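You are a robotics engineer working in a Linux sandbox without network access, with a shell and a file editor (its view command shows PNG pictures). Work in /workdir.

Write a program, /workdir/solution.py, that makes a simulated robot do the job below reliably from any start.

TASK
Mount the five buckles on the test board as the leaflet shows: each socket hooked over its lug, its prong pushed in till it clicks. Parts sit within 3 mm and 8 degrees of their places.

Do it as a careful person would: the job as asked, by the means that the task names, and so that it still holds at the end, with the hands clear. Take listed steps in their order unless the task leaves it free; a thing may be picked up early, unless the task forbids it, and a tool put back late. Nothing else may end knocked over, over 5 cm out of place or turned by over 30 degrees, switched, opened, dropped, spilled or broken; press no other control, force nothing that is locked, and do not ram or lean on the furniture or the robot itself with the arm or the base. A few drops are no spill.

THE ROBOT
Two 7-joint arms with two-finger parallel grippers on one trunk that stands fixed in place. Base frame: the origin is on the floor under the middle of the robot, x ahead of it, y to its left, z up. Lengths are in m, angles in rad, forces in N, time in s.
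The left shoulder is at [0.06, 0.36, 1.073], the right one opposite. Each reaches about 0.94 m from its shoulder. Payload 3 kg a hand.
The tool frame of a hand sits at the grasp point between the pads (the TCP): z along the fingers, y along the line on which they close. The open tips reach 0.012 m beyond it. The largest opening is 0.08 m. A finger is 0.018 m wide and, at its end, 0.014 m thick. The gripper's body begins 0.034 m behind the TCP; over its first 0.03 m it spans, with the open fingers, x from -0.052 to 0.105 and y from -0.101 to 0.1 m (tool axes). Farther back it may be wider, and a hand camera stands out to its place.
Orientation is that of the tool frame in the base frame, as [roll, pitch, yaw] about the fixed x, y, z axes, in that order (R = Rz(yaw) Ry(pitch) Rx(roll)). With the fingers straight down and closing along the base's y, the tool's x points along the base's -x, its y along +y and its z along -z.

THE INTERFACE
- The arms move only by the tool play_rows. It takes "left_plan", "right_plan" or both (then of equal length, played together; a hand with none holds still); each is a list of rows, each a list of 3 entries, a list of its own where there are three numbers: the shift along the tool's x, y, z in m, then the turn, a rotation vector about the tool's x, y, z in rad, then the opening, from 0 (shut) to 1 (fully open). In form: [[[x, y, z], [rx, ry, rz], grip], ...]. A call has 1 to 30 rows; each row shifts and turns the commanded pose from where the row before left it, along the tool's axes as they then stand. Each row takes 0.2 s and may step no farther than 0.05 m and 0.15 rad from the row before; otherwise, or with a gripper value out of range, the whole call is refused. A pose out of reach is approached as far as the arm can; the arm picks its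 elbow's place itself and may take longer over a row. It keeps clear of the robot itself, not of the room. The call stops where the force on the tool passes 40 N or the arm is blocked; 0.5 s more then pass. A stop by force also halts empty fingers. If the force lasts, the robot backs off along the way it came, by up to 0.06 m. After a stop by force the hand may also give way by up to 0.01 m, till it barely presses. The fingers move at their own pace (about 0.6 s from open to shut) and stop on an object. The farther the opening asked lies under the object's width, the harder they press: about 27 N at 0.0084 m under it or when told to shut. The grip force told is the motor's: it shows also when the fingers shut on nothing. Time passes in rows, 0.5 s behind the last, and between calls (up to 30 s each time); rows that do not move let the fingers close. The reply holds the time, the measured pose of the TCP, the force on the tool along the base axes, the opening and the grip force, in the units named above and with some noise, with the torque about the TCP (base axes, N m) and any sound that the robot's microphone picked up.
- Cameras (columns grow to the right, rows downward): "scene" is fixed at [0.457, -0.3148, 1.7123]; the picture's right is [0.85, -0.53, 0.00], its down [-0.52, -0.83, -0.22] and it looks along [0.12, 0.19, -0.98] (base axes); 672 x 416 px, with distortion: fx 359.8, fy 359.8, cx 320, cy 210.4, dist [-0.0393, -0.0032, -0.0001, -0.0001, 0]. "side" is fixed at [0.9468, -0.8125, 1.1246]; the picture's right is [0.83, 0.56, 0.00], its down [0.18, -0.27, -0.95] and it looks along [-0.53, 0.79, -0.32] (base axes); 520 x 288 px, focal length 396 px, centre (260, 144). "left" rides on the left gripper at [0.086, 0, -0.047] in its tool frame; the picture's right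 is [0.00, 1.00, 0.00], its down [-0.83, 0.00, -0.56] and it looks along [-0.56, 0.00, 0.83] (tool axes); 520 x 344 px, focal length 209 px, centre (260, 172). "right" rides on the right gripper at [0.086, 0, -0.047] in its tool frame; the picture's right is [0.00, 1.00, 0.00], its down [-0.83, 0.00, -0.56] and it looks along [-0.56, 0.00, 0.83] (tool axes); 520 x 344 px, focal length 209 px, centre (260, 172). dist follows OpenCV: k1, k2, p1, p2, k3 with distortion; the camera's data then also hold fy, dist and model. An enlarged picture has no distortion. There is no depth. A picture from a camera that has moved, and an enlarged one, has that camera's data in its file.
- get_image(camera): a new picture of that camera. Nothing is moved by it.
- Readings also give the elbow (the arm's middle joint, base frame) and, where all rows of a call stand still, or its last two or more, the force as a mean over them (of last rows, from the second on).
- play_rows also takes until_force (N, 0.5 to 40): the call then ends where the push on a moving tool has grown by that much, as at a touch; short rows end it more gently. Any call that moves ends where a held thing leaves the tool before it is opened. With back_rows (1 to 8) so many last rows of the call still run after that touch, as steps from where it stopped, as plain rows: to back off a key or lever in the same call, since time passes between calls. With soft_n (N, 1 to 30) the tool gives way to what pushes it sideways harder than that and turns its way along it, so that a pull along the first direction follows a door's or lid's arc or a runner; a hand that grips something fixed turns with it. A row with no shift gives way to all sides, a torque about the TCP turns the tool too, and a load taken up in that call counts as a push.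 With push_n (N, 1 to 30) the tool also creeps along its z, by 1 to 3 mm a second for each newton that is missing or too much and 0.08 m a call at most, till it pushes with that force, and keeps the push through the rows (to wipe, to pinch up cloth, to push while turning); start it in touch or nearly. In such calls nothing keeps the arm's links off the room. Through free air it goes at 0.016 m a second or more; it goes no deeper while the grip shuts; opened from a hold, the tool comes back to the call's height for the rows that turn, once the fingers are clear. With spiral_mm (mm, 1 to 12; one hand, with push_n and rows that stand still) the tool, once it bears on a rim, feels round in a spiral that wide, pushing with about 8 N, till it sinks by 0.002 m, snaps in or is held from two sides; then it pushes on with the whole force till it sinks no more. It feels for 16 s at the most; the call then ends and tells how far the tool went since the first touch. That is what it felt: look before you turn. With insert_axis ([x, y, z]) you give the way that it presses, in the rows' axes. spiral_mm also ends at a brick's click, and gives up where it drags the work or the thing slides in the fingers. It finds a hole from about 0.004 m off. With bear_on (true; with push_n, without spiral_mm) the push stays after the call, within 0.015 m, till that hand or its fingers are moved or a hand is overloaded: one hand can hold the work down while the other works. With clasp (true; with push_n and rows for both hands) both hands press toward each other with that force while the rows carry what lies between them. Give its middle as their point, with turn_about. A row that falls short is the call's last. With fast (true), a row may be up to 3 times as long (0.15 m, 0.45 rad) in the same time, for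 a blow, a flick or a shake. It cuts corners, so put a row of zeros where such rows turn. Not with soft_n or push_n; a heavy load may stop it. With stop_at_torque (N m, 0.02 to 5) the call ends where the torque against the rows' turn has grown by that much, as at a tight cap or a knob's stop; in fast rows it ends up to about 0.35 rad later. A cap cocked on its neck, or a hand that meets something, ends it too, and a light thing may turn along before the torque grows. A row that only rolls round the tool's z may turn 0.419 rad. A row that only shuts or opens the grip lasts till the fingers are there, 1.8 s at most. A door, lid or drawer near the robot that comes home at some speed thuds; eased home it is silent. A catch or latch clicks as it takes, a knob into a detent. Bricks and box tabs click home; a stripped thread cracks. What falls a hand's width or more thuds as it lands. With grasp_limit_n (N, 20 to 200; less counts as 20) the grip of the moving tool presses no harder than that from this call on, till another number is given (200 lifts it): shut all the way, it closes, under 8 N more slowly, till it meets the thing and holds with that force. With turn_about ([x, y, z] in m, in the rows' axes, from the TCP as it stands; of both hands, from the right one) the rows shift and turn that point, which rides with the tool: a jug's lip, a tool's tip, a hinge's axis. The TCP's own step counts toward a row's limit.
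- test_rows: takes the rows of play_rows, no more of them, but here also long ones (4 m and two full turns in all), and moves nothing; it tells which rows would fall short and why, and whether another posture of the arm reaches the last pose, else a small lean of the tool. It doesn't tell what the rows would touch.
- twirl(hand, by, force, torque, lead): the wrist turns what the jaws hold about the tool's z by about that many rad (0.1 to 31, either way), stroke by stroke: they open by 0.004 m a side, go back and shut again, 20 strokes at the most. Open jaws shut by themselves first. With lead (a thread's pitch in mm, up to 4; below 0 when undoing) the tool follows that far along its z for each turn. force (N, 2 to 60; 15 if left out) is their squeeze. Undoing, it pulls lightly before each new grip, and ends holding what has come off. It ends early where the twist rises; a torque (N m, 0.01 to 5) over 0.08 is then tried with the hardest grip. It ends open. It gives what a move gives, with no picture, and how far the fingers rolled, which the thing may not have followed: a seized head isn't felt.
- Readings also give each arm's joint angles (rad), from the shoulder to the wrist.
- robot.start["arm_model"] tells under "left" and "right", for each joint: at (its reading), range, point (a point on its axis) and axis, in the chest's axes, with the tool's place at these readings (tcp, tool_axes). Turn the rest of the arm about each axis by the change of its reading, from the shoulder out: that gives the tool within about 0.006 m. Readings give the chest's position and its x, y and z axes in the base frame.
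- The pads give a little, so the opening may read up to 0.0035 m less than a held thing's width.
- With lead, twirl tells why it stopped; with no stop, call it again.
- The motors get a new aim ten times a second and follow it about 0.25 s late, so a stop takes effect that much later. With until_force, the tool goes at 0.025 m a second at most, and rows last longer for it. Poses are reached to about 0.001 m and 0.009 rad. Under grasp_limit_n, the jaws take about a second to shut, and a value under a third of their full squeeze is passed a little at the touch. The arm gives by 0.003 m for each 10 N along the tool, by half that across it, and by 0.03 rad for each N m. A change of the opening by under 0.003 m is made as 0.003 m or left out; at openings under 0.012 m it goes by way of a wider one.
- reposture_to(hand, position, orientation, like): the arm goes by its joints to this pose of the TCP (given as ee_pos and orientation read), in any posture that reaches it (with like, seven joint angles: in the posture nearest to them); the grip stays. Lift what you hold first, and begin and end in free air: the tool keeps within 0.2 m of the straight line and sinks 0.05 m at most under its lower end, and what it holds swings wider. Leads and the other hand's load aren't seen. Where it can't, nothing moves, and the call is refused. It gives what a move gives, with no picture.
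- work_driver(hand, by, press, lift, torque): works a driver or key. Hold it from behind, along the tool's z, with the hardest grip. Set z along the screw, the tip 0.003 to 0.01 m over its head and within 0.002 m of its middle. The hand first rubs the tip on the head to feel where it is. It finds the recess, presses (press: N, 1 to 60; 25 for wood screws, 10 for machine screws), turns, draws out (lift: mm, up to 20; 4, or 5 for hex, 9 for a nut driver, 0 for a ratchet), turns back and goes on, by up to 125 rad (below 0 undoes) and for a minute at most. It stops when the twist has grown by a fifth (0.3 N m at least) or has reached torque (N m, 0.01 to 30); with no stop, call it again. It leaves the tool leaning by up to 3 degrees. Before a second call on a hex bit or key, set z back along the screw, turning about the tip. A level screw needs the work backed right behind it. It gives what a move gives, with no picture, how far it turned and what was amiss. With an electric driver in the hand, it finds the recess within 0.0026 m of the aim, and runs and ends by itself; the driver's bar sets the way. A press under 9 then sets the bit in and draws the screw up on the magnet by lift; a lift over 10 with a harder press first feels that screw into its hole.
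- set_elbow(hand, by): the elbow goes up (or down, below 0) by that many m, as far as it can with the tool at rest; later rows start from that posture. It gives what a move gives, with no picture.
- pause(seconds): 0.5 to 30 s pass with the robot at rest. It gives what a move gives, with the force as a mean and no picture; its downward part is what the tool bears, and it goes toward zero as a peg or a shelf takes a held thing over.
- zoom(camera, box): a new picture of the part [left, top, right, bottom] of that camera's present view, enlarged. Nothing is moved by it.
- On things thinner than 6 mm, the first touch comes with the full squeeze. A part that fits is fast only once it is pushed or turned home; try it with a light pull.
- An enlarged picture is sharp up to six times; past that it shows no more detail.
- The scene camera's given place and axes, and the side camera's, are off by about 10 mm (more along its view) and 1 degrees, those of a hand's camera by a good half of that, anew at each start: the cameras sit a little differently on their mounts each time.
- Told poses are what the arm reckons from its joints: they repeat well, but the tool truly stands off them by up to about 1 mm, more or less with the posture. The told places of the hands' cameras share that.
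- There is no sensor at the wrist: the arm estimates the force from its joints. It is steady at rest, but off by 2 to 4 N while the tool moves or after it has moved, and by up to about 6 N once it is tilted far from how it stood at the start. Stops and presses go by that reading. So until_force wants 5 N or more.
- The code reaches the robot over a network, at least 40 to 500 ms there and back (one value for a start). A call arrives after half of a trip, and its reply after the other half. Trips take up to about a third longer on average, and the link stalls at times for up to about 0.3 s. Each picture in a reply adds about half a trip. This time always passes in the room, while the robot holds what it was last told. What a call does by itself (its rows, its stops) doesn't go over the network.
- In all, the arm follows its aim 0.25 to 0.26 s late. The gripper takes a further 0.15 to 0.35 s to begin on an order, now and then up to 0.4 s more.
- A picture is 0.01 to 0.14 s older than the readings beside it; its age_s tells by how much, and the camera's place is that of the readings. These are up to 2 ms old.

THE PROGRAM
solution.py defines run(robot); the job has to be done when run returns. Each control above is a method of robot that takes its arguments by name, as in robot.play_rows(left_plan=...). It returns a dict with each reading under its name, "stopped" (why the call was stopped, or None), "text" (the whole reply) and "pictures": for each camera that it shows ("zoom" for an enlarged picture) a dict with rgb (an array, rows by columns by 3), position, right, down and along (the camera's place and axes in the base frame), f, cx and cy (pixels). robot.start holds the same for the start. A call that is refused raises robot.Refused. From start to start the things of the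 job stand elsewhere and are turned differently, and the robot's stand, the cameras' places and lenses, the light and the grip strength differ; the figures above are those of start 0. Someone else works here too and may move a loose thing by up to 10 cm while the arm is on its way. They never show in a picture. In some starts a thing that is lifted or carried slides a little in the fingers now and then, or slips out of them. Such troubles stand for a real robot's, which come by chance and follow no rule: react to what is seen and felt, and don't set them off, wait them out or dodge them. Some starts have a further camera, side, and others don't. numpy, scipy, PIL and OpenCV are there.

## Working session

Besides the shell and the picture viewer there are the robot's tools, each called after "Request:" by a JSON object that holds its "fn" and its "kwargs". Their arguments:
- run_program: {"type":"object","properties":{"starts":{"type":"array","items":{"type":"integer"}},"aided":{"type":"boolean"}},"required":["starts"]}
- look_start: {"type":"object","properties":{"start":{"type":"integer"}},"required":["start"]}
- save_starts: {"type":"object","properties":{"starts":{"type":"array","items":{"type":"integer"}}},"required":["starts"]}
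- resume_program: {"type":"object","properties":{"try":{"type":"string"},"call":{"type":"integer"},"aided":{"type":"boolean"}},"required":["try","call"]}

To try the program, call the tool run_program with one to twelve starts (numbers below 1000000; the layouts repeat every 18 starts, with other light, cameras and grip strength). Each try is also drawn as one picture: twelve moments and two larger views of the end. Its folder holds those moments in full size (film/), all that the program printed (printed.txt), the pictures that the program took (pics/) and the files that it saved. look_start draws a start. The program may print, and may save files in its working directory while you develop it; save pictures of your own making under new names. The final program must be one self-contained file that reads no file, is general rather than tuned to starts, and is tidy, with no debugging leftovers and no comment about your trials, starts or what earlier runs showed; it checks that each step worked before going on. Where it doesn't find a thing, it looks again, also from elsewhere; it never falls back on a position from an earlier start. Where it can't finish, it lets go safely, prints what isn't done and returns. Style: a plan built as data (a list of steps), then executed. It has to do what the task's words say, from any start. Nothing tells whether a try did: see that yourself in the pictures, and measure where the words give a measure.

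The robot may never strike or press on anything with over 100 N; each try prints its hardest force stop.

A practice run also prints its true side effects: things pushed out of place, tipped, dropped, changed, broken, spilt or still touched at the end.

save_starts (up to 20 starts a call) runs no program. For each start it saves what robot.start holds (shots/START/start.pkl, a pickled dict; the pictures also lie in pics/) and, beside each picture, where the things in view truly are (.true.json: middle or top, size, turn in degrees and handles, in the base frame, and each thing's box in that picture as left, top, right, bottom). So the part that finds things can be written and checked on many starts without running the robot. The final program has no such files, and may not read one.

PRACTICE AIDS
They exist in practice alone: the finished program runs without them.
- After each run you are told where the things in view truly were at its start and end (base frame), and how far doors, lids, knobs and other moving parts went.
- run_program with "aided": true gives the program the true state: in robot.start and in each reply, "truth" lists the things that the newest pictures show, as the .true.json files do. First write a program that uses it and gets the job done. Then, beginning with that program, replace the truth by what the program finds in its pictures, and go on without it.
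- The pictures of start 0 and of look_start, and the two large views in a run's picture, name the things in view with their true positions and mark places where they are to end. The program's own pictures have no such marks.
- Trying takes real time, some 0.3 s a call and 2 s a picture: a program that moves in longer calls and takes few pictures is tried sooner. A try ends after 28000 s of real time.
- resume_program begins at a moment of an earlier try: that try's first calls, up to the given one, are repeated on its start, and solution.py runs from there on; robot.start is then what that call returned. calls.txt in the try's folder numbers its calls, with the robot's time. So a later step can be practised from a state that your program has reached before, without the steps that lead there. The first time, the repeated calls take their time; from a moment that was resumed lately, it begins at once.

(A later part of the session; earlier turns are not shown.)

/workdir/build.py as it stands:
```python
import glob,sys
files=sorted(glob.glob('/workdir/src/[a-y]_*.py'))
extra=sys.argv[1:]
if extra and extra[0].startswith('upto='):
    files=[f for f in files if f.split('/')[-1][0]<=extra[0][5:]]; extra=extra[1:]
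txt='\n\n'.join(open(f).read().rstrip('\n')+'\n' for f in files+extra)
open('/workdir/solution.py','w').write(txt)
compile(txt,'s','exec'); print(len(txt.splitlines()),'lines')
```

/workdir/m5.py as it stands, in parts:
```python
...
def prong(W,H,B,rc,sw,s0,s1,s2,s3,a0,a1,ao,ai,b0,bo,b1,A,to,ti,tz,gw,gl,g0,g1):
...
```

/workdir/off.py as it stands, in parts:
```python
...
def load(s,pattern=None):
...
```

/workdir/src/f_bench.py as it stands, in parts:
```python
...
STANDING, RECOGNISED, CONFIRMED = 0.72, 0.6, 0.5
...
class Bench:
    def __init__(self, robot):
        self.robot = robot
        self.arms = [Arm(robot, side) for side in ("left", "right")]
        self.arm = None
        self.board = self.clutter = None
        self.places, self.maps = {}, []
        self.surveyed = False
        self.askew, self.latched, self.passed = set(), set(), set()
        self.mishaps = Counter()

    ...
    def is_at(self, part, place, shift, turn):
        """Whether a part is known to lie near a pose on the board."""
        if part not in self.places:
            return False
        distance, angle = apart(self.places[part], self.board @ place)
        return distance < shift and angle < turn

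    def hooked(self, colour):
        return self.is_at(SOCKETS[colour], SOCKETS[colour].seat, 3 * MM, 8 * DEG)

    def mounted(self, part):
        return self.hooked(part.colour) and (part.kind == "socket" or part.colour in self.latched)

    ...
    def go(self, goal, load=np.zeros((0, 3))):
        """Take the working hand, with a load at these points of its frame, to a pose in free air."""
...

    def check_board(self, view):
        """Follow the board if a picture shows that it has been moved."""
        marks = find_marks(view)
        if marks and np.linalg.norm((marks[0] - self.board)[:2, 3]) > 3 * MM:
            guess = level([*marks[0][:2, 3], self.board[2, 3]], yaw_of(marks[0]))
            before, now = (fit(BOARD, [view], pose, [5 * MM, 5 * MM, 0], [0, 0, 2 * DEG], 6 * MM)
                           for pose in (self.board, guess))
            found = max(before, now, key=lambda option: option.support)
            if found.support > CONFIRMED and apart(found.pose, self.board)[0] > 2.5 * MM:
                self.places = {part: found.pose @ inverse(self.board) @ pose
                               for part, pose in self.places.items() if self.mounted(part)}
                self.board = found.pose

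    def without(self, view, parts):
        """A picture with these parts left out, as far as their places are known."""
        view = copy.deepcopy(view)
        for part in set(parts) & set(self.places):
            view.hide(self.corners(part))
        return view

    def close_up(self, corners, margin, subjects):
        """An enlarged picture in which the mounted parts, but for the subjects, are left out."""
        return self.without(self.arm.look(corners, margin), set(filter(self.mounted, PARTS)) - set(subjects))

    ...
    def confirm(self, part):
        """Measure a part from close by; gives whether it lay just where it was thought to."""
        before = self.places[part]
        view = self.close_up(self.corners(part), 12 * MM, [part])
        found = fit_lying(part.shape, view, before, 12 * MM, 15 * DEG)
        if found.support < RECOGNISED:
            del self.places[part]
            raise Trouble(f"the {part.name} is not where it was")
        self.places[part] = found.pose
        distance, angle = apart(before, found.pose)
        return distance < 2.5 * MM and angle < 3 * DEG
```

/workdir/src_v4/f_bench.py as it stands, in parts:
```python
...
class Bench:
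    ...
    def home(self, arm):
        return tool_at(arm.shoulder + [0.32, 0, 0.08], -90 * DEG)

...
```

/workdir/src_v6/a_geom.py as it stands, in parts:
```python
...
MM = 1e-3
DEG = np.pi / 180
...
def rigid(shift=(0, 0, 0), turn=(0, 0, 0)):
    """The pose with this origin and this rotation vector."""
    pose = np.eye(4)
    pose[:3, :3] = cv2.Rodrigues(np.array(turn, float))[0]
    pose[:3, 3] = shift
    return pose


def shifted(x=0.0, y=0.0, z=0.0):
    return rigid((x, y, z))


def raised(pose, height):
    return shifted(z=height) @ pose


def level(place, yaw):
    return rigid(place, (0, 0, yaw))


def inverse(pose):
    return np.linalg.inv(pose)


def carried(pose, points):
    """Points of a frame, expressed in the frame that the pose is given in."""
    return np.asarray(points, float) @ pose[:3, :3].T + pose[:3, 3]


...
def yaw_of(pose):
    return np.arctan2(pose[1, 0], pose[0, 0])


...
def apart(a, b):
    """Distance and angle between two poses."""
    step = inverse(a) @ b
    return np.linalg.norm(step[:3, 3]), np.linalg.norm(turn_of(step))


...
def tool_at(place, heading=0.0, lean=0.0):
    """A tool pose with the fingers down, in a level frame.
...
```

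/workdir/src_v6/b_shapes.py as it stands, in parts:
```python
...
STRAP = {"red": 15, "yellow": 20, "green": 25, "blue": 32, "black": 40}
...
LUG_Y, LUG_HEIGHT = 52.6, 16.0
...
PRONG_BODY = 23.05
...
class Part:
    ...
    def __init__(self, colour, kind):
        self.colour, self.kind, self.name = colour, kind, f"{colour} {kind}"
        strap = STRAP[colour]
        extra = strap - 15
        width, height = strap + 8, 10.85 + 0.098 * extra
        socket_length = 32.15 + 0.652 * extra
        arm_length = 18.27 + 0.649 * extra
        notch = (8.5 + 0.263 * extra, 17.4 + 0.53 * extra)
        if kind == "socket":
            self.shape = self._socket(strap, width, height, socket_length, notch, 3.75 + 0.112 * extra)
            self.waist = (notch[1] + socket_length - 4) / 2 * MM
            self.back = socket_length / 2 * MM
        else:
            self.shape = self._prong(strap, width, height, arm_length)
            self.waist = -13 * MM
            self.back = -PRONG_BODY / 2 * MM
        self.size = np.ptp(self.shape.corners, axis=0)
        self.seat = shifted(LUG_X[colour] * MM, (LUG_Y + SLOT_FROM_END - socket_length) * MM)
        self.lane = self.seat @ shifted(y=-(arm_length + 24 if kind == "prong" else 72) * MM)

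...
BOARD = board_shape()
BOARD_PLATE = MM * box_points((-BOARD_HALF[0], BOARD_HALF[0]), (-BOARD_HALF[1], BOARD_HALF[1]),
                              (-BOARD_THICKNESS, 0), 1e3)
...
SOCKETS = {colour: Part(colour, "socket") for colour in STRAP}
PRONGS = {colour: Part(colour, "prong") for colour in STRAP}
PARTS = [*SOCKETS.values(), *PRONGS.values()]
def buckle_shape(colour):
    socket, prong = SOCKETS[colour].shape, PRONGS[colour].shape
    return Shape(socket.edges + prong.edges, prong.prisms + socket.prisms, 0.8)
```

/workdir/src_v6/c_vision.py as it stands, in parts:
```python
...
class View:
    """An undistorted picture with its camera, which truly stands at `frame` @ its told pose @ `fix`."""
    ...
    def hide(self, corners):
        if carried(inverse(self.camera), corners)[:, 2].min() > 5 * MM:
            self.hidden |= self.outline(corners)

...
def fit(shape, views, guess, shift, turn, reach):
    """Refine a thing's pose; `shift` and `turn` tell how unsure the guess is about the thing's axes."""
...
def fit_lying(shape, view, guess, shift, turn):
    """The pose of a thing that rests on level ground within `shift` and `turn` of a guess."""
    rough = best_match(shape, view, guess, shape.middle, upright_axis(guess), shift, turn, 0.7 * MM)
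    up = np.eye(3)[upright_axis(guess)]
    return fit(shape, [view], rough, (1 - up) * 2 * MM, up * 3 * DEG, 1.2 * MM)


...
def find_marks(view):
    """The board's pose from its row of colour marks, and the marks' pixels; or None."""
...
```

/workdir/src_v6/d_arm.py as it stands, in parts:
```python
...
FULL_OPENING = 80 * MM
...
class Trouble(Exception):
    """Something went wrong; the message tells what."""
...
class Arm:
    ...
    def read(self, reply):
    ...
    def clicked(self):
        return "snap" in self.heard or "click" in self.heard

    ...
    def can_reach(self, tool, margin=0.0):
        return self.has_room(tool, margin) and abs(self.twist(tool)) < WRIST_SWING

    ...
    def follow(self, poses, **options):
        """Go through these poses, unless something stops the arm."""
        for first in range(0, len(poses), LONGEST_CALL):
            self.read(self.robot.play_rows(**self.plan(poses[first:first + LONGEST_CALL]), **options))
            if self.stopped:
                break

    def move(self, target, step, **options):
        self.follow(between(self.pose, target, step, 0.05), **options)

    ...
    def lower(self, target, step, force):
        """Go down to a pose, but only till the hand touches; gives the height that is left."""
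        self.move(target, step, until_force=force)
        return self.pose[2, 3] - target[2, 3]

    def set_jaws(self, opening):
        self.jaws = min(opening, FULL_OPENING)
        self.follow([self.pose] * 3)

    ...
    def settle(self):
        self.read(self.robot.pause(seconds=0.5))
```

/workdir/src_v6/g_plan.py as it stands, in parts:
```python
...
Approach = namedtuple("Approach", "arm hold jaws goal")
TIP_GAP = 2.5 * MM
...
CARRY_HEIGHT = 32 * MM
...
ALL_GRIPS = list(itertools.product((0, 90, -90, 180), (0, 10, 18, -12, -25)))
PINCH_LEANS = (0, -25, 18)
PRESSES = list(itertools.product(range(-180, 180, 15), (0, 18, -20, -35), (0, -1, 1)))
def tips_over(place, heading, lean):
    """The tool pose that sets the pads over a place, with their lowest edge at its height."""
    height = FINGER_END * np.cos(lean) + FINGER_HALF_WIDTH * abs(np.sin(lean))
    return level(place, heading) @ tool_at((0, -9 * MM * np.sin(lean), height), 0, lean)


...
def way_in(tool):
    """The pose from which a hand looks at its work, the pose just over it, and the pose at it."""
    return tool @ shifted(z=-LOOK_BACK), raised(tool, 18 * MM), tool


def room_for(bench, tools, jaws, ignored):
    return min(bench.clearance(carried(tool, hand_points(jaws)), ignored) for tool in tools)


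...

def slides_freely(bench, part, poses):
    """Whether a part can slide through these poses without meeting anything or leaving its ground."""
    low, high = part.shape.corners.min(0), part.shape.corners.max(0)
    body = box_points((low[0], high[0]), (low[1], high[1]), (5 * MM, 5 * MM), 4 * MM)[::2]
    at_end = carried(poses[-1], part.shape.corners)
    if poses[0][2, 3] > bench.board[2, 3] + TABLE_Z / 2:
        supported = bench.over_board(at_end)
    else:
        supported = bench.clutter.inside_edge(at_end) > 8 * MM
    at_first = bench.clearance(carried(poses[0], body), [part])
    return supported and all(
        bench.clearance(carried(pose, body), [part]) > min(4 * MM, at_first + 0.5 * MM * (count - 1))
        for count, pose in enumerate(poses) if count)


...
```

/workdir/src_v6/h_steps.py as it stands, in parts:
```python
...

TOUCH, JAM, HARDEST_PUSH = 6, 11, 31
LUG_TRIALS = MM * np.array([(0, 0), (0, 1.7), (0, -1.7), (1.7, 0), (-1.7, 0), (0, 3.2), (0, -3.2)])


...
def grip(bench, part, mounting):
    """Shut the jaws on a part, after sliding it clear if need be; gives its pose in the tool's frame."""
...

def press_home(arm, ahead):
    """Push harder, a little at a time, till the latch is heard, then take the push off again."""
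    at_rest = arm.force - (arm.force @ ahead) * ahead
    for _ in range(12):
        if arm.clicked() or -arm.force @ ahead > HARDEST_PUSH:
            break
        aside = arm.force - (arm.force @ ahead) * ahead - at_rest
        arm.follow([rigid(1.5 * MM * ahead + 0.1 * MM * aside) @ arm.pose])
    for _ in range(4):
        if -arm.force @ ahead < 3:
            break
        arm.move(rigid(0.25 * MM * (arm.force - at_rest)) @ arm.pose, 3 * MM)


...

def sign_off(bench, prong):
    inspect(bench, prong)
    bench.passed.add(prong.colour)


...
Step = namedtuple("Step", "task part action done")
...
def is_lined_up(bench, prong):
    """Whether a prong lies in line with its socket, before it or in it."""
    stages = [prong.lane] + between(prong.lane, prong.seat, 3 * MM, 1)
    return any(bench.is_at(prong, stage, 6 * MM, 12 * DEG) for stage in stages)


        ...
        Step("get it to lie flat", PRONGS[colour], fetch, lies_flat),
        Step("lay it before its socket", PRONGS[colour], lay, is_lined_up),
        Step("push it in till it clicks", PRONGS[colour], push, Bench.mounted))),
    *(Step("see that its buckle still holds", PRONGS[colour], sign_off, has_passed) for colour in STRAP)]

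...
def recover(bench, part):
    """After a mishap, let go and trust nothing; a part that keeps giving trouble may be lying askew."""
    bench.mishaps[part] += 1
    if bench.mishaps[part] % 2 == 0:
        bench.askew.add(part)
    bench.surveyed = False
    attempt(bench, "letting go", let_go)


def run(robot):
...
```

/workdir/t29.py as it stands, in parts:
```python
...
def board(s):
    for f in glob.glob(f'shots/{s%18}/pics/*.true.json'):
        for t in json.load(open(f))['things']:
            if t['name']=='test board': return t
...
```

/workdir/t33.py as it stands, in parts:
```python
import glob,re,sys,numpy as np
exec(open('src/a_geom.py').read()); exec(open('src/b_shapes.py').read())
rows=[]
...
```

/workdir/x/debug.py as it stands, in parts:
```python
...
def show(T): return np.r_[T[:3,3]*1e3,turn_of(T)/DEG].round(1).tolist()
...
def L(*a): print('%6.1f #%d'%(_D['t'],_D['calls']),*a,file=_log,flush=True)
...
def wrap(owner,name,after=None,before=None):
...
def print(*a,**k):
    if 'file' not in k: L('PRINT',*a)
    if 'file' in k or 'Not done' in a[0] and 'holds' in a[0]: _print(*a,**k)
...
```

```bash
cd /workdir && cat >> t33.py <<'E'
from collections import defaultdict
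S=defaultdict(dict)
for r in rows:
    if r[3] is not None:
        s=r[2]; k=min(r[3],len(s)-1)
        S[r[0]][r[1]]=(-s[k-1,4] if k else 0,-s[k,4],s[k,1]-r[4][1]-PRONGS[r[1]].seat[1,3]*1e3)
for k in sorted(S,key=lambda k:-np.mean([v[0] for v in S[k].values()]))[:14]+['...']+sorted(S,key=lambda k:-np.mean([v[0] for v in S[k].values()]))[-5:]:
    print(k,'  '.join('%s %.0f/%.0f d%.1f'%(c[:3],*S[k][c]) for c in STRAP if c in S[k]))
E
python3 t33.py | tail -20; grep -h "press\|HEARD" runs/047_start1025/log.txt | head -30 | cut -c1-100
```

```text
038_start33 red 18/20 d1.2  yel 18/23 d1.1  gre 23/25 d1.1  blu 20/24 d0.0  bla 21/24 d1.4
032_start6 red 20/22 d1.1  yel 19/20 d0.5  gre 20/24 d1.6
043_start1021 red 20/22 d0.3  yel 20/22 d1.5  gre 18/20 d0.2  blu 18/19 d0.4  bla 23/23 d0.8
035_start14 gre 19/21 d1.1
044_start3012 red 20/20 d0.9  yel 19/21 d2.1  gre 15/17 d2.0  blu 24/26 d1.2  bla 19/20 d0.4
033_start6 red 19/18 d0.4  yel 23/22 d0.9  bla 16/17 d2.0
038_start19 red 17/22 d1.0  yel 18/20 d1.3  gre 23/25 d1.8  blu 20/25 d0.8  bla 17/21 d1.3
037_start35 red 19/19 d1.4  yel 21/22 d2.0  gre 20/21 d1.4  blu 16/19 d1.2  bla 19/20 d1.5
035_start6 red 20/24 d1.6  yel 20/24 d1.0  gre 22/25 d0.5  bla 15/16 d1.2
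038_start23 red 19/21 d1.2  yel 17/19 d1.3  gre 23/25 d0.9  blu 14/16 d1.6  bla 20/19 d0.7
044_start3001 red 16/20 d1.9  yel 19/21 d1.3  gre 18/20 d1.1  blu 18/21 d0.9  bla 20/23 d0.9
035_start16 gre 17/18 d-0.0  bla 20/21 d1.0
043_start1020 red 17/20 d0.3  yel 22/23 d1.2  gre 15/16 d1.2  blu 21/20 d1.1  bla 16/16 d1.3
037_start27 red 12/16 d1.3  yel 22/24 d0.8  gre 18/19 d1.4  blu 18/24 d1.4  bla 20/21 d0.5
... 
040_start3 red 11/15 d1.5  yel 18/22 d1.8  gre 12/12 d1.0  blu 20/22 d1.1  bla 11/13 d2.2
044_start3011 red 10/11 d0.3  yel 17/21 d1.2  gre 17/19 d1.1  blu 13/16 d2.2  bla 13/16 d2.5
039_start10 red 8/13 d0.7  yel 15/19 d1.2  gre 15/21 d1.2  blu 14/16 d2.0  bla 15/18 d1.1
047_start1017 red 13/18 d1.0  yel 13/16 d1.2  gre 15/16 d2.0  blu 13/16 d0.8  bla 12/16 d1.4
043_start1017 red 13/15 d1.6  yel 14/15 d1.1  gre 14/15 d1.4  blu 13/16 d0.8  bla 12/17 d1.4
 391.6 #264    press [-18.1, 7.8, 15.8] [-2.3 -1.7 -1.7]
 392.4 #265    press [-18.3, 8.5, 15.8] [-3.  -3.7 -1.5]
 393.1 #266    press [-18.4, 8.7, 15.8] [-2.3 -6.1 -1.8]
 393.9 #267    press [-18.4, 8.9, 15.9] [-3.3 -9.3 -1.9]
 394.6 #268    press [-18.5, 9.0, 16.0] [ -2.6 -12.3  -1.4]
 395.4 #269    HEARD snap
 395.4 #269    press [-19.0, 10.0, 15.8] [ -3.3 -15.7  -1.9]
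 396.4 #270    press [-18.9, 9.8, 15.7] [-2.1 -7.  -1.9]
 397.1 #271    press [-18.9, 9.5, 15.7] [-2.  -2.6 -1.6]
 441.6 #300    press [-75.4, 10.7, 16.1] [-3.9 -2.1 -0.9]
 442.4 #301    press [-75.6, 11.6, 16.1] [-5.1 -6.1 -0.8]
 443.2 #302    press [-75.7, 11.7, 16.2] [-4.6 -8.1 -1. ]
 443.9 #303    press [-75.7, 11.9, 16.3] [ -5.6 -12.5  -0.7]
 444.7 #304    press [-75.9, 12.1, 16.5] [ -3.6 -16.8  -0.8]
 445.4 #305    HEARD snap
 445.4 #305    press [-76.2, 12.8, 16.4] [ -4.8 -18.8  -1. ]
 446.4 #306    press [-76.1, 12.5, 16.4] [-4.  -7.  -1.1]
 447.2 #307    press [-76.2, 12.4, 16.5] [-2.9 -3.2 -0.8]
 447.9 #308    press [-76.1, 11.7, 16.5] [-3.4 -0.8 -1.2]
 494.6 #338    press [-133.4, 13.1, 16.8] [-9.5 -2.3  1.1]
 495.3 #339    press [-133.7, 13.1, 16.8] [-9.2 -5.5  1.7]
 496.1 #340    press [-133.6, 13.2, 16.8] [-10.6  -8.8   1.9]
 496.8 #341    press [-134.0, 14.6, 16.8] [-12.6 -12.5   1.8]
 497.6 #342    press [-134.0, 14.6, 16.8] [-11.9 -15.6   0.8]
 498.4 #343    press [-134.1, 14.6, 16.8] [-10.7 -17.9   0.6]
 499.1 #344    press [-134.1, 15.0, 17.0] [-11.5 -22.3   1.1]
 499.9 #345    press [-134.0, 15.9, 17.3] [-10.4 -23.9   0.5]
 500.7 #346    press [-133.6, 17.3, 17.2] [-10.8 -24.3   1.4]
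 501.4 #347    press [-133.6, 19.0, 17.7] [ -9.3 -24.6   0.9]
 502.2 #348    press [-133.4, 19.7, 17.3] [-10.5 -26.1   3.2]
```

```bash
cd /workdir && cat > t34.py <<'E'
import glob,pickle,sys
for f in sorted(glob.glob('src/[a-f]_*.py')): exec(open(f).read())
np.set_printoptions(precision=1,suppress=True,linewidth=200)
def mk(d):
    v=View.__new__(View); v.__dict__.update(d); v.rgb=v.rgb.astype(np.float32); return v
for run in sorted(sum((glob.glob('runs/%s_*'%a) for a in sys.argv[1:]),[])):
    out=[]
    for k in range(1,25):
        try: m=pickle.load(open(f'{run}/map{k}.pkl','rb'))
        except FileNotFoundError: break
        v=mk(m['views'][0]); b=m['board']
        for p in PARTS:
            if p.name in m['places']: v.hide(carried(m['places'][p.name],p.shape.corners))
        r=fit(BOARD,[v],b,[5*MM,5*MM,0],[0,0,2*DEG],6*MM)
        d=inverse(b)@r.pose
        out.append('[%.1f %.1f %.2f | %.1f s%.2f]'%(d[0,3]*1e3,d[1,3]*1e3,yaw_of(d)/DEG,np.linalg.norm(carried(d,BOARD_PLATE)-BOARD_PLATE,axis=1).max()*1e3,r.support))
    print(run[5:],' '.join(out))
E
python3 t34.py 043 044 047
```

```text
043_start1017 [-0.1 -0.5 0.06 | 0.7 s0.95]
043_start1018 [0.7 -0.2 0.08 | 0.9 s0.97] [0.5 0.2 0.03 | 0.6 s0.99] [0.6 -0.2 0.06 | 0.8 s0.99]
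043_start1019 [-0.0 -0.3 -0.00 | 0.3 s0.97] [0.2 -0.5 0.06 | 0.7 s1.00]
043_start1020 [0.3 -0.5 0.14 | 1.0 s0.98]
043_start1021 [0.3 0.0 0.05 | 0.4 s0.99]
043_start1022 [0.2 -0.2 0.03 | 0.4 s0.96]
043_start1023 [1.0 0.2 0.17 | 1.4 s0.98]
043_start1024 [0.3 0.0 -0.02 | 0.4 s0.97] [-0.1 -0.2 0.21 | 0.9 s0.98]
043_start1025 [0.5 -0.7 0.08 | 1.1 s0.98]
043_start2000 [0.4 -0.6 0.12 | 1.0 s0.96]
043_start2001 [-0.6 -0.2 0.03 | 0.7 s0.92] [-0.2 -0.5 0.04 | 0.7 s0.91]
043_start2002 [0.4 0.1 0.09 | 0.6 s0.96]
044_start3001 [-0.2 -0.5 0.12 | 0.9 s0.97]
044_start3002 [-0.1 -0.1 0.01 | 0.1 s0.96]
044_start3003 [-0.1 -0.1 0.18 | 0.7 s0.97]
044_start3004 [-0.5 -0.5 0.05 | 0.9 s0.95]
044_start3005 [0.6 -1.0 0.07 | 1.4 s0.94]
044_start3006 [0.1 0.1 -0.05 | 0.3 s0.96]
044_start3007 [-0.0 -0.1 -0.08 | 0.3 s0.97]
044_start3008 [0.3 -0.1 -0.01 | 0.3 s0.98]
044_start3009 [0.2 0.0 0.08 | 0.4 s0.96] [1.0 -0.2 -0.01 | 1.0 s1.00]
044_start3010 [-0.2 0.1 0.05 | 0.3 s0.97]
044_start3011 [0.7 -0.3 0.02 | 0.8 s0.97]
044_start3012 [0.3 0.2 0.03 | 0.4 s0.96] [-0.0 0.2 0.02 | 0.3 s0.97]
047_start1017 [-0.3 -0.1 -0.08 | 0.5 s0.95] [-0.1 -0.1 0.00 | 0.2 s0.97]
047_start1018 [-0.0 0.1 0.11 | 0.4 s0.98]
047_start1023 [-0.3 -0.2 0.14 | 0.7 s0.97] [-0.3 0.1 0.13 | 0.6 s0.99]
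047_start1025 [-0.2 0.1 0.04 | 0.3 s0.98] [-0.0 0.1 0.03 | 0.2 s1.00] [-0.2 2.2 -0.81 | 4.6 s0.99] [-0.1 0.0 0.05 | 0.2 s0.99] [0.0 0.2 0.08 | 0.5 s1.00] [-0.0 -0.1 0.06 | 0.3 s1.00] [-0.2 0.3 0.07 | 0.5 s1.00] [-0.2 -0.2 0.08 | 0.5 s1.00] [-0.4 -0.1 0.08 | 0.6 s0.99] [0.0 0.3 0.09 | 0.5 s1.00] [-0.2 0.1 0.06 | 0.3 s0.99] [-0.1 -0.2 0.09 | 0.5 s0.99] [0.1 0.0 0.07 | 0.3 s1.00]
047_start2000 [0.4 -0.4 0.13 | 0.9 s0.95] [0.2 -0.4 -0.01 | 0.5 s0.99]
047_start5004 [1.0 -0.7 -0.02 | 1.3 s0.95] [0.6 -0.5 -0.01 | 0.8 s0.96] [0.7 -0.6 0.01 | 1.0 s0.95] [0.7 -0.4 0.02 | 0.9 s0.97] [0.8 -0.4 -0.08 | 1.1 s0.97] [0.5 -0.5 -0.04 | 0.9 s0.98]
```

```bash
cd /workdir && cp -r src src_v6w && python3 - <<'E'
import re
def sub(f,a,b):
    s=open(f).read(); assert s.count(a)==1,(f,a,s.count(a)); open(f,'w').write(s.replace(a,b))
# shapes
sub('src/b_shapes.py','''        self.size = np.ptp(self.shape.corners, axis=0)
''','''        self.size = np.ptp(self.shape.corners, axis=0)
        self.tine_length = arm_length * MM
''')
# bench
sub('src/f_bench.py','''        self.askew, self.latched, self.passed = set(), set(), set()
''','''        self.askew, self.doubted, self.stiff = set(), set(), set()
        self.latched, self.passed = set(), set()
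''')
s=open('src/f_bench.py').read()
a=s.index('    def check_board'); b=s.index('    def without')
s=s[:a]+'''    def check_board(self, view):
        """Follow the board if a picture shows that it has been moved."""
        guesses = [self.board]
        if marks := find_marks(view):
            guesses.append(level([*marks[0][:2, 3], self.board[2, 3]], yaw_of(marks[0])))
        found = max((fit(BOARD, [self.without(view, PARTS)], guess, [5 * MM, 5 * MM, 0], [0, 0, 2 * DEG], 6 * MM)
                     for guess in guesses), key=lambda option: option.support)
        shifts = carried(found.pose, BOARD_PLATE) - carried(self.board, BOARD_PLATE)
        if found.support > RECOGNISED and np.linalg.norm(shifts, axis=1).max() > 2 * MM:
            self.places = {part: found.pose @ inverse(self.board) @ pose
                           for part, pose in self.places.items() if self.mounted(part)}
            self.board = found.pose

'''+s[b:]
a=s.index('        if found.support < RECOGNISED:\n            del self.places[part]')
s=s[:a]+'''        distance, angle = apart(before, found.pose)
        as_thought = distance < 2.5 * MM and angle < 3 * DEG
        if found.support < (CONFIRMED if as_thought else RECOGNISED):
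            del self.places[part]
            raise Trouble(f"the {part.name} is not where it was")
        self.places[part] = found.pose
        return as_thought
'''
open('src/f_bench.py','w').write(s)
# planner
s=open('src/g_plan.py').read()
a=s.index('def slides_freely')
s=s[:a]+'''def choose_squeeze(bench, prong, pose):
    """A way for the working hand to take a buckle in this pose by its two ends; or None."""
    arm, socket = bench.arm, SOCKETS[prong.colour]
    ends = -PRONG_BODY * MM, socket.size[1]
    jaws = min(np.ptp(ends) + 12 * MM, FULL_OPENING)
    for heading, lean in SQUEEZES:
        hold = tips_over((0, np.mean(ends), TIP_GAP), heading * DEG, lean * DEG)
        tools = [pose @ hold, raised(pose @ hold, CARRY_HEIGHT)]
        if all(arm.can_reach(tool, 10 * MM) for tool in tools) and room_for(bench, tools, jaws, [socket, prong]) > 2 * MM:
            return Approach(arm, hold, jaws, None)
    return None


'''+s[a:]
s=s.replace('''PINCH_LEANS =''','''SQUEEZES = [(heading, lean) for lean in (0, 10, -12, 18, -25) for heading in (90, -90)]
PINCH_LEANS =''')
open('src/g_plan.py','w').write(s)
# steps
s=open('src/h_steps.py').read()
s=s.replace('''TOUCH, JAM, HARDEST_PUSH = 6, 11, 31
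''','''TOUCH, JAM, HARDEST_PUSH = 6, 11, 31
OFF_LINE, NEARLY_HOME, OVERRUN = 3 * MM, 4 * MM, 4.5 * MM
''')
a=s.index('def press_home'); b=s.index('def sign_off')
s=s[:a]+'''def press_home(arm, ahead, room):
    """Push harder, a little at a time, till the latch is heard or the `room` is used up; then ease off."""
    start, at_rest = arm.pose, arm.force - (arm.force @ ahead) * ahead
    for _ in range(12):
        if arm.clicked() or -arm.force @ ahead > HARDEST_PUSH or (arm.pose - start)[:3, 3] @ ahead > room:
            break
        aside = arm.force - (arm.force @ ahead) * ahead - at_rest
        arm.follow([rigid(1.5 * MM * ahead + 0.1 * MM * aside) @ arm.pose])
    for _ in range(4):
        if -arm.force @ ahead < 3:
            break
        arm.move(rigid(0.25 * MM * (arm.force - at_rest)) @ arm.pose, 3 * MM)


def holds_a_pull(arm, ahead):
    arm.move(rigid(-8 * MM * ahead) @ arm.pose, 1 * MM, until_force=TOUCH)
    return bool(arm.stopped)


def lift_off(arm):
    arm.set_jaws(arm.opening + 9 * MM)
    arm.move(raised(arm.pose, 22 * MM), 6 * MM)


def squeeze_home(bench, prong, approach):
    """Shut a buckle end to end between the jaws, which spares the board the push."""
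    arm, tool = approach.arm, bench.places[prong] @ approach.hold
    arm.jaws = approach.jaws
    bench.go(raised(tool, CARRY_HEIGHT))
    arm.settle()
    if arm.lower(tool, 3 * MM, TOUCH + 2) < 2.5 * MM:
        arm.set_jaws(0.0)
        arm.settle()
        lift_off(arm)
    if not arm.clicked():
        raise Trouble(f"the {prong.name} did not click in the squeeze")


def way_home(bench, prong):
    """A prong's pose with its tines just short of the socket's mouth, and that with the socket drawn straight."""
    socket, yaw = bench.places[SOCKETS[prong.colour]], yaw_of(bench.board)
    to_lug = shifted(y=LUG_Y * MM - prong.seat[1, 3])
    return (level(socket[:3, 3], yaw) @ shifted(y=-prong.tine_length - 5 * MM),
            level((socket @ to_lug)[:3, 3], yaw) @ inverse(to_lug))


def push(bench, prong):
    """Bring a prong, just clear of the board, into its socket and press till it clicks."""
    held = grip(bench, prong, mounting=True)
    arm, (gate, home) = bench.arm, way_home(bench, prong)
    ahead = home[:3, 1]

    def depth(pose):
        return (arm.pose @ held - pose)[:3, 3] @ ahead

    def off_line():
        return abs((arm.pose @ held - home)[:3, 3] @ home[:3, 0]) > OFF_LINE

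    def bring(pose):
        arm.move(raised(pose, 0.5 * MM) @ inverse(held), 2.5 * MM, until_force=JAM)

    def draw_out():
        arm.move(rigid(-max(depth(gate), 0.0) * ahead) @ arm.pose, 2.5 * MM, until_force=JAM)

    arm.heard = ""
    if off_line():
        draw_out()
    if depth(gate) < 3 * MM:
        bring(gate)
    before = -np.inf
    while before + 2 * MM < depth(home) < -NEARLY_HOME:
        before = depth(home)
        bring(home)
    if depth(home) < -NEARLY_HOME or off_line():
        draw_out()
        raise Trouble(f"the {prong.name} catches on its socket")
    bench.places[prong] = home
    if prong in bench.stiff and (approach := choose_squeeze(bench, prong, home)):
        bench.stiff.discard(prong)
        lift_off(arm)
        squeeze_home(bench, prong, approach)
    else:
        press_home(arm, ahead, OVERRUN - depth(home))
        if not (arm.clicked() or holds_a_pull(arm, ahead)):
            bench.stiff.add(prong)
            draw_out()
            raise Trouble(f"the {prong.name} did not click")
        lift_off(arm)
    bench.latched.add(prong.colour)
    inspect(bench, prong)


def look_over(bench, part):
    bench.go(way_in(bench.board @ part.seat @ tool_at((0, 5 * MM, 20 * MM), 0, 10 * DEG))[0])


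def recheck(bench, socket):
    """See how a socket lies after trouble with its prong."""
    look_over(bench, socket)
    bench.doubted.discard(socket)
    bench.confirm(socket)


def inspect(bench, prong):
    """See that a buckle is shut and on its lug."""
    colour, seat = prong.colour, bench.board @ prong.seat
    parts, shape = (SOCKETS[colour], prong), buckle_shape(colour)
    look_over(bench, prong)
    found = fit_lying(shape, bench.close_up(carried(seat, shape.corners), 6 * MM, parts), seat, 5 * MM, 8 * DEG)
    bench.places.update(dict.fromkeys(parts, found.pose))
    if found.support < CONFIRMED or not bench.hooked(colour):
        bench.latched.discard(colour)
        for part in parts:
            del bench.places[part]
        raise Trouble(f"the {colour} buckle is not as it should be")


'''+s[b:]
s=s.replace('''    return any(bench.is_at(prong, stage, 6 * MM, 12 * DEG) for stage in stages)
''','''    return any(bench.is_at(prong, stage, 8 * MM, 12 * DEG) for stage in stages)


def is_trusted(bench, socket):
    return socket not in bench.doubted or socket.colour in bench.latched
''')
s=s.replace('''        Step("lay it before its socket", PRONGS[colour], lay, is_lined_up),
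''','''        Step("lay it before its socket", PRONGS[colour], lay, is_lined_up),
        Step("see that it is still on its lug", SOCKETS[colour], recheck, is_trusted),
''')
s=s.replace('''        bench.askew.add(part)
    bench.surveyed = False
''','''        bench.askew.add(part)
    if part.kind == "prong":
        bench.doubted.add(SOCKETS[part.colour])
    bench.surveyed = False
''')
open('src/h_steps.py','w').write(s)
E
python3 build.py && awk 'length>120{print FILENAME": "FNR}' src/*.py
```

```text
1781 lines
src/g_plan.py: 82
```

```bash
cd /workdir && python3 - <<'E'
f='src/g_plan.py'; s=open(f).read()
a='''        if all(arm.can_reach(tool, 10 * MM) for tool in tools) and room_for(bench, tools, jaws, [socket, prong]) > 2 * MM:
'''
b='''        if (all(arm.can_reach(tool, 10 * MM) for tool in tools)
                and room_for(bench, tools, jaws, [socket, prong]) > 2 * MM):
'''
assert a in s; open(f,'w').write(s.replace(a,b))
E
cat > x/squeeze.py <<'E'
wrap(Bench,'__init__',lambda r,b,robot:b.stiff.update(PRONGS.values()))
wrap(G,'choose_squeeze',lambda r,b,p,pose:L('  SQUEEZE',p.name,r and (show(r.hold@inverse(tool_at((0,0,0)))),r.jaws)))
E
cat > x/astray.py <<'E'
_wh=way_home; _seen=set()
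def way_home(bench,prong):
    gate,home=_wh(bench,prong)
    if prong in _seen: return gate,home
    _seen.add(prong)
    off=dict(red=-5.5,yellow=4.0,green=7.0,blue=-3.2,black=-6)[prong.colour]
    L('FORCED OFFSET',off)
    return gate@shifted(x=off*MM),home
E
python3 build.py x/debug.py x/squeeze.py
```

```text
1885 lines
```

Request:
{"fn": "run_program", "kwargs": {"starts": [1025,1009,1014]}}

```text
start 1025: the program ran to its end; ended at 762 s after 443 calls; force stops 0; side effects: none; picture: runs/052_start1025/film.png
truly, at the start (base frame, m): buckle socket middle [0.276, 0.139, 0.726], turned 23.0 degrees; buckle socket middle [0.369, 0.166, 0.726], turned 8.0 degrees; buckle socket middle [0.294, 0.347, 0.726], turned -6.0 degrees; buckle socket middle [0.474, 0.14, 0.726], turned 20.0 degrees; buckle socket middle [0.303, 0.282, 0.727], turned -1.0 degrees; buckle prong middle [0.722, 0.171, 0.726], turned -1.0 degrees; buckle prong middle [0.577, 0.142, 0.726], turned 14.0 degrees; buckle prong middle [0.773, 0.159, 0.726], turned -3.0 degrees; buckle prong middle [0.784, 0.372, 0.726], turned -15.0 degrees; buckle prong middle [0.757, 0.258, 0.727], turned -17.0 degrees; light switch rocker middle [0.4, 0.684, 1.193], turned to 7.0 degrees (shut -7.0, open 7.0); leaflet middle [0.561, 0.563, 0.853], turned 3.0 degrees; bearing block middle [0.855, 0.15, 0.743], turned 6.0 degrees; test board middle [0.515, 0.305, 0.736], turned 0.0 degrees; bearing block middle [0.855, 0.215, 0.743], turned 14.0 degrees; bearing block middle [0.915, 0.15, 0.743], turned -9.0 degrees
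truly, at the end (base frame, m): buckle socket middle [0.387, 0.349, 0.742], turned 0.0 degrees; buckle socket middle [0.439, 0.347, 0.742], turned 0.0 degrees; buckle socket middle [0.497, 0.346, 0.742], turned 1.0 degrees; buckle socket middle [0.56, 0.343, 0.742], turned 0.0 degrees; buckle socket middle [0.631, 0.34, 0.743], turned 0.0 degrees; buckle prong middle [0.387, 0.33, 0.742], turned 0.0 degrees; buckle prong middle [0.439, 0.328, 0.742], turned 0.0 degrees; buckle prong middle [0.497, 0.327, 0.742], turned 1.0 degrees; buckle prong middle [0.561, 0.324, 0.742], turned 0.0 degrees; buckle prong middle [0.631, 0.321, 0.743], turned 0.0 degrees; light switch rocker middle [0.4, 0.684, 1.193], turned to 7.0 degrees (shut -7.0, open 7.0); leaflet middle [0.561, 0.563, 0.853], turned 3.0 degrees; test board middle [0.515, 0.305, 0.736], turned 0.0 degrees
truly, parts that move: light switch rocker turns from -7 (shut) to 7 (open) degrees: 7 at the start, 7 to 7 on the way, 7 at the end; door lever turns from 0 (shut) to 40 (open) degrees: -0 at the start, -0 to -0 on the way, -0 at the end

start 1009: the program ran to its end; ended at 622 s after 375 calls; force stops 0; side effects: none; picture: runs/052_start1009/film.png
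truly, at the start (base frame, m): buckle socket middle [0.372, 0.009, 0.726], turned -3.0 degrees; buckle socket middle [0.437, -0.066, 0.726], turned -56.0 degrees; buckle socket middle [0.593, 0.265, 0.726], turned -60.0 degrees; buckle socket middle [0.533, -0.086, 0.726], turned -63.0 degrees; buckle socket middle [0.446, 0.108, 0.727], turned -24.0 degrees; buckle prong middle [0.704, -0.227, 0.726], turned -78.0 degrees; buckle prong middle [0.569, -0.18, 0.726], turned -51.0 degrees; buckle prong middle [0.755, -0.275, 0.726], turned -29.0 degrees; buckle prong middle [0.855, -0.139, 0.726], turned -24.0 degrees; buckle prong middle [0.801, -0.209, 0.727], turned -63.0 degrees; leaflet middle [0.854, 0.124, 0.853], turned -40.0 degrees; test board middle [0.651, -0.007, 0.736], turned -45.0 degrees; bearing block middle [0.781, -0.357, 0.743], turned -39.0 degrees; bearing block middle [0.827, -0.311, 0.743], turned -31.0 degrees; bearing block middle [0.824, -0.4, 0.743], turned -54.0 degrees
truly, at the end (base frame, m): buckle socket middle [0.591, 0.115, 0.742], turned -45.0 degrees; buckle socket middle [0.626, 0.077, 0.742], turned -45.0 degrees; buckle socket middle [0.666, 0.035, 0.742], turned -45.0 degrees; buckle socket middle [0.709, -0.012, 0.742], turned -45.0 degrees; buckle socket middle [0.758, -0.064, 0.743], turned -45.0 degrees; buckle prong middle [0.578, 0.101, 0.742], turned -45.0 degrees; buckle prong middle [0.613, 0.064, 0.742], turned -45.0 degrees; buckle prong middle [0.653, 0.022, 0.742], turned -45.0 degrees; buckle prong middle [0.696, -0.025, 0.742], turned -45.0 degrees; buckle prong middle [0.744, -0.077, 0.743], turned -45.0 degrees

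start 1014: the program ran to its end; ended at 597 s after 334 calls; force stops 0; side effects: none; picture: runs/052_start1014/film.png
truly, at the start (base frame, m): buckle socket middle [0.308, -0.125, 0.726], turned -51.0 degrees; buckle socket middle [0.385, -0.164, 0.726], turned -65.0 degrees; buckle socket middle [0.491, 0.04, 0.726], turned -59.0 degrees; buckle socket middle [0.437, -0.242, 0.726], turned -67.0 degrees; buckle socket middle [0.411, 0.002, 0.727], turned -75.0 degrees; buckle prong middle [0.532, -0.343, 0.726], turned -34.0 degrees; buckle prong middle [0.51, -0.278, 0.726], turned -36.0 degrees; buckle prong middle [0.608, -0.384, 0.726], turned -34.0 degrees; buckle prong middle [0.768, -0.257, 0.726], turned -40.0 degrees; buckle prong middle [0.713, -0.34, 0.727], turned -41.0 degrees; leaflet middle [0.749, 0.05, 0.853], turned -41.0 degrees; test board middle [0.58, -0.148, 0.736], turned -45.0 degrees; bearing block middle [0.711, -0.499, 0.743], turned -39.0 degrees; bearing block middle [0.757, -0.453, 0.743], turned -31.0 degrees; light switch rocker middle [0.766, 0.2, 1.193], turned to 7.0 degrees (shut -7.0, open 7.0); bearing block middle [0.753, -0.541, 0.743], turned -54.0 degrees
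truly, at the end (base frame, m): buckle socket middle [0.52, -0.027, 0.742], turned -45.0 degrees; buckle socket middle [0.556, -0.065, 0.742], turned -45.0 degrees; buckle socket middle [0.595, -0.108, 0.742], turned -45.0 degrees; buckle socket middle [0.638, -0.154, 0.742], turned -45.0 degrees; buckle socket middle [0.688, -0.206, 0.743], turned -45.0 degrees; buckle prong middle [0.507, -0.041, 0.742], turned -45.0 degrees; buckle prong middle [0.543, -0.078, 0.742], turned -45.0 degrees; buckle prong middle [0.582, -0.121, 0.742], turned -45.0 degrees; buckle prong middle [0.625, -0.167, 0.742], turned -45.0 degrees; buckle prong middle [0.674, -0.219, 0.743], turned -45.0 degrees; door lever middle [0.538, 0.483, 1.021], turned to -0.0 degrees (shut 0.0, open 40.0); door middle [0.334, 0.687, 0.999], turned to 0.0 degrees (shut 0.0, open 100.0); light switch rocker middle [0.766, 0.2, 1.193], turned to 7.0 degrees (shut -7.0, open 7.0)
truly, parts that move: light switch rocker turns from -7 (shut) to 7 (open) degrees: 7 at the start, 7 to 7 on the way, 7 at the end; door lever turns from 0 (shut) to 40 (open) degrees: -0 at the start, -0 to -0 on the way, -0 at the end; door turns from 0 (shut) to 100 (open) degrees: 0 at the start, 0 to 0 on the way, 0 at the end
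```

```bash
cd /workdir && for r in runs/052_*; do echo == $r; grep -E "SQUEEZE|HEARD|PRINT|jaws 0.0|buckle moved" $r/log.txt | awk '/SQUEEZE/{p=1} p' | cut -c1-170; done
```

```text
== runs/052_start1009
 316.6 #209   SQUEEZE green prong ([0.0, 7.8, 15.5, 0.0, 0.0, 90.0], np.float64(0.07372000000000001))
 333.6 #215    HEARD snap
 333.6 #215    jaws 0.0 -> 61.2
 341.9 #220   lying buckle moved [-0.5, 0.7, 0.0, 0.0, -0.0, -0.2] at [-19.0, 22.1, 0.0, 0.0, -0.0, -0.2] 0.92 ov 38
 351.1 #226    jaws 0.0 -> 27.7
 374.6 #243    jaws 0.0 -> 27.7
 379.5 #245   SQUEEZE yellow prong ([0.0, 6.2, 15.5, 0.0, 0.0, 90.0], np.float64(0.07046))
 396.2 #251    HEARD snap
 396.2 #251    jaws 0.0 -> 57.7
 404.4 #256   lying buckle moved [-0.3, 0.3, 0.0, -0.0, -0.0, 0.2] at [-76.3, 24.9, 0.0, -0.0, -0.0, 0.2] 0.85 ov 43
 414.3 #262    jaws 0.0 -> 22.6
 438.9 #279    jaws 0.0 -> 22.6
 443.7 #281   SQUEEZE red prong ([0.0, 4.5, 15.5, 0.0, 0.0, 90.0], np.float64(0.0672))
 460.5 #287    HEARD snap
 460.5 #287    jaws 0.0 -> 54.6
 468.6 #292   lying buckle moved [0.3, 0.8, 0.0, 0.0, 0.0, -0.0] at [-128.2, 28.7, 0.0, 0.0, 0.0, -0.0] 0.92 ov 48
 479.9 #298    jaws 0.0 -> 49.9
 504.9 #315    jaws 0.0 -> 47.6
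 511.1 #317   SQUEEZE black prong ([0.0, 12.7, 15.5, 0.0, 0.0, 90.0], 0.08)
 528.4 #323    HEARD snap
 528.4 #323    jaws 0.0 -> 71.0
 536.5 #328   lying buckle moved [-0.4, 0.9, 0.0, 0.0, -0.0, -0.3] at [115.6, 12.5, 0.0, 0.0, -0.0, -0.3] 0.84 ov 53
 548.2 #334    jaws 0.0 -> 45.6
 574.5 #351    jaws 0.0 -> 39.4
 580.4 #353   SQUEEZE blue prong ([0.0, 10.1, 15.5, 0.0, 0.0, 90.0], np.float64(0.07828399999999999))
 597.2 #359    HEARD snap
 597.2 #359    jaws 0.0 -> 65.5
 605.5 #364   lying buckle moved [-0.3, 0.4, 0.0, 0.0, 0.0, 0.1] at [44.7, 17.2, 0.0, 0.0, 0.0, 0.1] 0.91 ov 58
 608.1 #366   lying buckle moved [0.5, 0.6, 0.0, 0.0, -0.0, -0.1] at [-128.0, 28.5, 0.0, 0.0, -0.0, -0.1] 0.93 ov 59
 609.9 #368   lying buckle moved [-0.3, 0.6, 0.0, 0.0, 0.0, 0.2] at [-76.3, 25.2, 0.0, 0.0, 0.0, 0.2] 0.86 ov 60
 611.8 #370   lying buckle moved [-0.6, 0.8, 0.0, 0.0, 0.0, -0.3] at [-19.1, 22.1, 0.0, 0.0, 0.0, -0.3] 0.87 ov 61
 613.8 #372   lying buckle moved [-0.0, 0.4, 0.0, 0.0, 0.0, 0.0] at [45.0, 17.2, 0.0, 0.0, 0.0, 0.0] 0.92 ov 62
 615.9 #374   lying buckle moved [-0.1, 1.0, 0.0, 0.0, -0.0, -0.3] at [115.9, 12.5, 0.0, 0.0, -0.0, -0.3] 0.77 ov 63
== runs/052_start1014
 276.8 #168   SQUEEZE green prong ([0.0, 7.8, 15.5, 0.0, 0.0, 90.0], np.float64(0.07372000000000001))
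 294.3 #174    HEARD snap
 294.3 #174    jaws 0.0 -> 61.2
 303.3 #179   lying buckle moved [0.5, -0.3, 0.0, -0.0, -0.0, 0.3] at [-18.0, 21.0, 0.0, -0.0, -0.0, 0.3] 0.93 ov 35
 313.4 #185    jaws 0.0 -> 27.5
 339.5 #202    jaws 0.0 -> 27.5
 344.7 #204   SQUEEZE yellow prong ([0.0, 6.2, 15.5, 0.0, 0.0, 90.0], np.float64(0.07046))
 362.8 #210    HEARD snap
 362.8 #210    jaws 0.0 -> 57.6
 371.4 #215   lying buckle moved [0.8, 0.4, 0.0, 0.0, -0.0, 0.1] at [-75.2, 25.0, 0.0, 0.0, -0.0, 0.1] 0.95 ov 40
 381.9 #221    jaws 0.0 -> 22.4
 408.8 #238    jaws 0.0 -> 22.4
 413.9 #240   SQUEEZE red prong ([0.0, 4.5, 15.5, 0.0, 0.0, 90.0], np.float64(0.0672))
 431.4 #246    HEARD snap
 431.4 #246    jaws 0.0 -> 54.6
 440.3 #251   lying buckle moved [0.7, -0.2, 0.0, 0.0, -0.0, 0.2] at [-127.8, 27.6, 0.0, 0.0, -0.0, 0.2] 0.95 ov 45
 451.6 #257    jaws 0.0 -> 47.5
 477.6 #274    jaws 0.0 -> 47.5
 484.0 #276   SQUEEZE black prong ([0.0, 12.7, 15.5, 0.0, 0.0, 90.0], 0.08)
 501.6 #282    HEARD snap
 501.6 #282    jaws 0.0 -> 70.8
 511.1 #287   lying buckle moved [0.6, 0.5, -0.0, 0.0, -0.0, 0.4] at [116.6, 12.0, -0.0, 0.0, -0.0, 0.4] 0.89 ov 50
 520.6 #293    jaws 0.0 -> 39.6
 547.2 #310    jaws 0.0 -> 39.6
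 553.0 #312   SQUEEZE blue prong ([0.0, 10.1, 15.5, 0.0, 0.0, 90.0], np.float64(0.07828399999999999))
 570.9 #318    HEARD snap
 570.9 #318    jaws 0.0 -> 65.6
 579.8 #323   lying buckle moved [-0.1, -0.3, 0.0, 0.0, 0.0, -0.0] at [44.9, 16.5, 0.0, 0.0, 0.0, -0.0] 0.93 ov 55
 582.5 #325   lying buckle moved [1.0, -0.4, 0.0, 0.0, -0.0, 0.2] at [-127.5, 27.4, 0.0, 0.0, -0.0, 0.2] 0.95 ov 56
 584.8 #327   lying buckle moved [0.5, 0.7, 0.0, 0.0, -0.0, 0.1] at [-75.5, 25.3, 0.0, 0.0, -0.0, 0.1] 0.93 ov 57
 587.0 #329   lying buckle moved [0.7, -0.6, -0.0, 0.0, -0.0, 0.3] at [-17.8, 20.7, -0.0, 0.0, -0.0, 0.3] 0.95 ov 58
 589.4 #331   lying buckle moved [0.1, -0.7, -0.0, -0.0, -0.0, 0.0] at [45.1, 16.1, -0.0, -0.0, -0.0, 0.0] 0.93 ov 59
 591.8 #333   lying buckle moved [0.7, 0.3, -0.0, -0.0, -0.0, 0.4] at [116.7, 11.8, -0.0, -0.0, -0.0, 0.4] 0.88 ov 60
== runs/052_start1025
 389.9 #264   SQUEEZE green prong ([0.0, 7.8, 15.5, 0.0, 0.0, 90.0], np.float64(0.07372000000000001))
 412.6 #271    HEARD snap
 412.6 #271    jaws 0.0 -> 61.2
 426.5 #277   lying buckle moved [0.0, 0.7, 0.0, 0.0, 0.0, 0.7] at [-18.5, 22.1, 0.0, 0.0, 0.0, 0.7] 0.93 ov 53
 436.6 #283    jaws 0.0 -> 43.8
 463.4 #300    jaws 0.0 -> 27.5
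 468.4 #302   SQUEEZE yellow prong ([0.0, 6.2, 15.5, 0.0, 0.0, 90.0], np.float64(0.07046))
 490.8 #309    HEARD snap
 490.8 #309    jaws 0.0 -> 57.9
 504.9 #315   lying buckle moved [-0.3, 0.4, 0.0, 0.0, -0.0, -0.2] at [-76.3, 25.0, 0.0, 0.0, -0.0, -0.2] 0.97 ov 58
 514.7 #321    jaws 0.0 -> 22.4
 542.0 #339    jaws 0.0 -> 22.4
 546.8 #341   SQUEEZE red prong ([0.0, 4.5, 15.5, 0.0, 0.0, 90.0], np.float64(0.0672))
 569.3 #348    HEARD snap
 569.3 #348    jaws 0.0 -> 54.6
 583.2 #354   lying buckle moved [0.3, 0.8, -0.0, 0.0, -0.0, 0.5] at [-128.2, 28.6, -0.0, 0.0, -0.0, 0.5] 0.97 ov 63
 594.1 #361    jaws 0.0 -> 49.7
 624.5 #379    jaws 0.0 -> 47.5
 630.4 #381   SQUEEZE black prong ([0.0, 12.7, 15.5, 0.0, 0.0, 90.0], 0.08)
 652.7 #388    HEARD snap
 652.7 #388    jaws 0.0 -> 70.8
 666.7 #394   lying buckle moved [-1.0, 0.6, 0.0, 0.0, -0.0, -0.1] at [115.0, 12.2, 0.0, 0.0, -0.0, -0.1] 0.90 ov 68
 677.8 #400    jaws 0.0 -> 45.5
 703.4 #417    jaws 0.0 -> 39.6
 708.9 #419   SQUEEZE blue prong ([0.0, 10.1, 15.5, 0.0, 0.0, 90.0], np.float64(0.07828399999999999))
 731.5 #426    HEARD snap
 731.5 #426    jaws 0.0 -> 65.6
 745.5 #432   lying buckle moved [0.1, 0.4, -0.0, 0.0, 0.0, 0.5] at [45.1, 17.1, -0.0, 0.0, 0.0, 0.5] 0.94 ov 73
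 748.8 #434   lying buckle moved [0.4, 1.1, 0.0, 0.0, -0.0, 0.6] at [-128.1, 28.9, 0.0, 0.0, -0.0, 0.6] 0.96 ov 74
 750.8 #436   lying buckle moved [-0.3, 0.1, 0.0, 0.0, 0.0, -0.2] at [-76.3, 24.7, 0.0, 0.0, 0.0, -0.2] 0.95 ov 75
 752.6 #438   lying buckle moved [-0.2, 0.5, 0.0, 0.0, -0.0, 0.8] at [-18.7, 21.8, 0.0, 0.0, -0.0, 0.8] 0.92 ov 76
 754.5 #440   lying buckle moved [0.2, 0.7, 0.0, 0.0, 0.0, 0.4] at [45.2, 17.4, 0.0, 0.0, 0.0, 0.4] 0.93 ov 77
 756.1 #442   lying buckle moved [-0.8, 0.6, 0.0, 0.0, -0.0, -0.1] at [115.2, 12.1, 0.0, 0.0, -0.0, -0.1] 0.91 ov 78
```

```bash
cd /workdir && python3 build.py x/debug.py x/astray.py
```

```text
1891 lines
```

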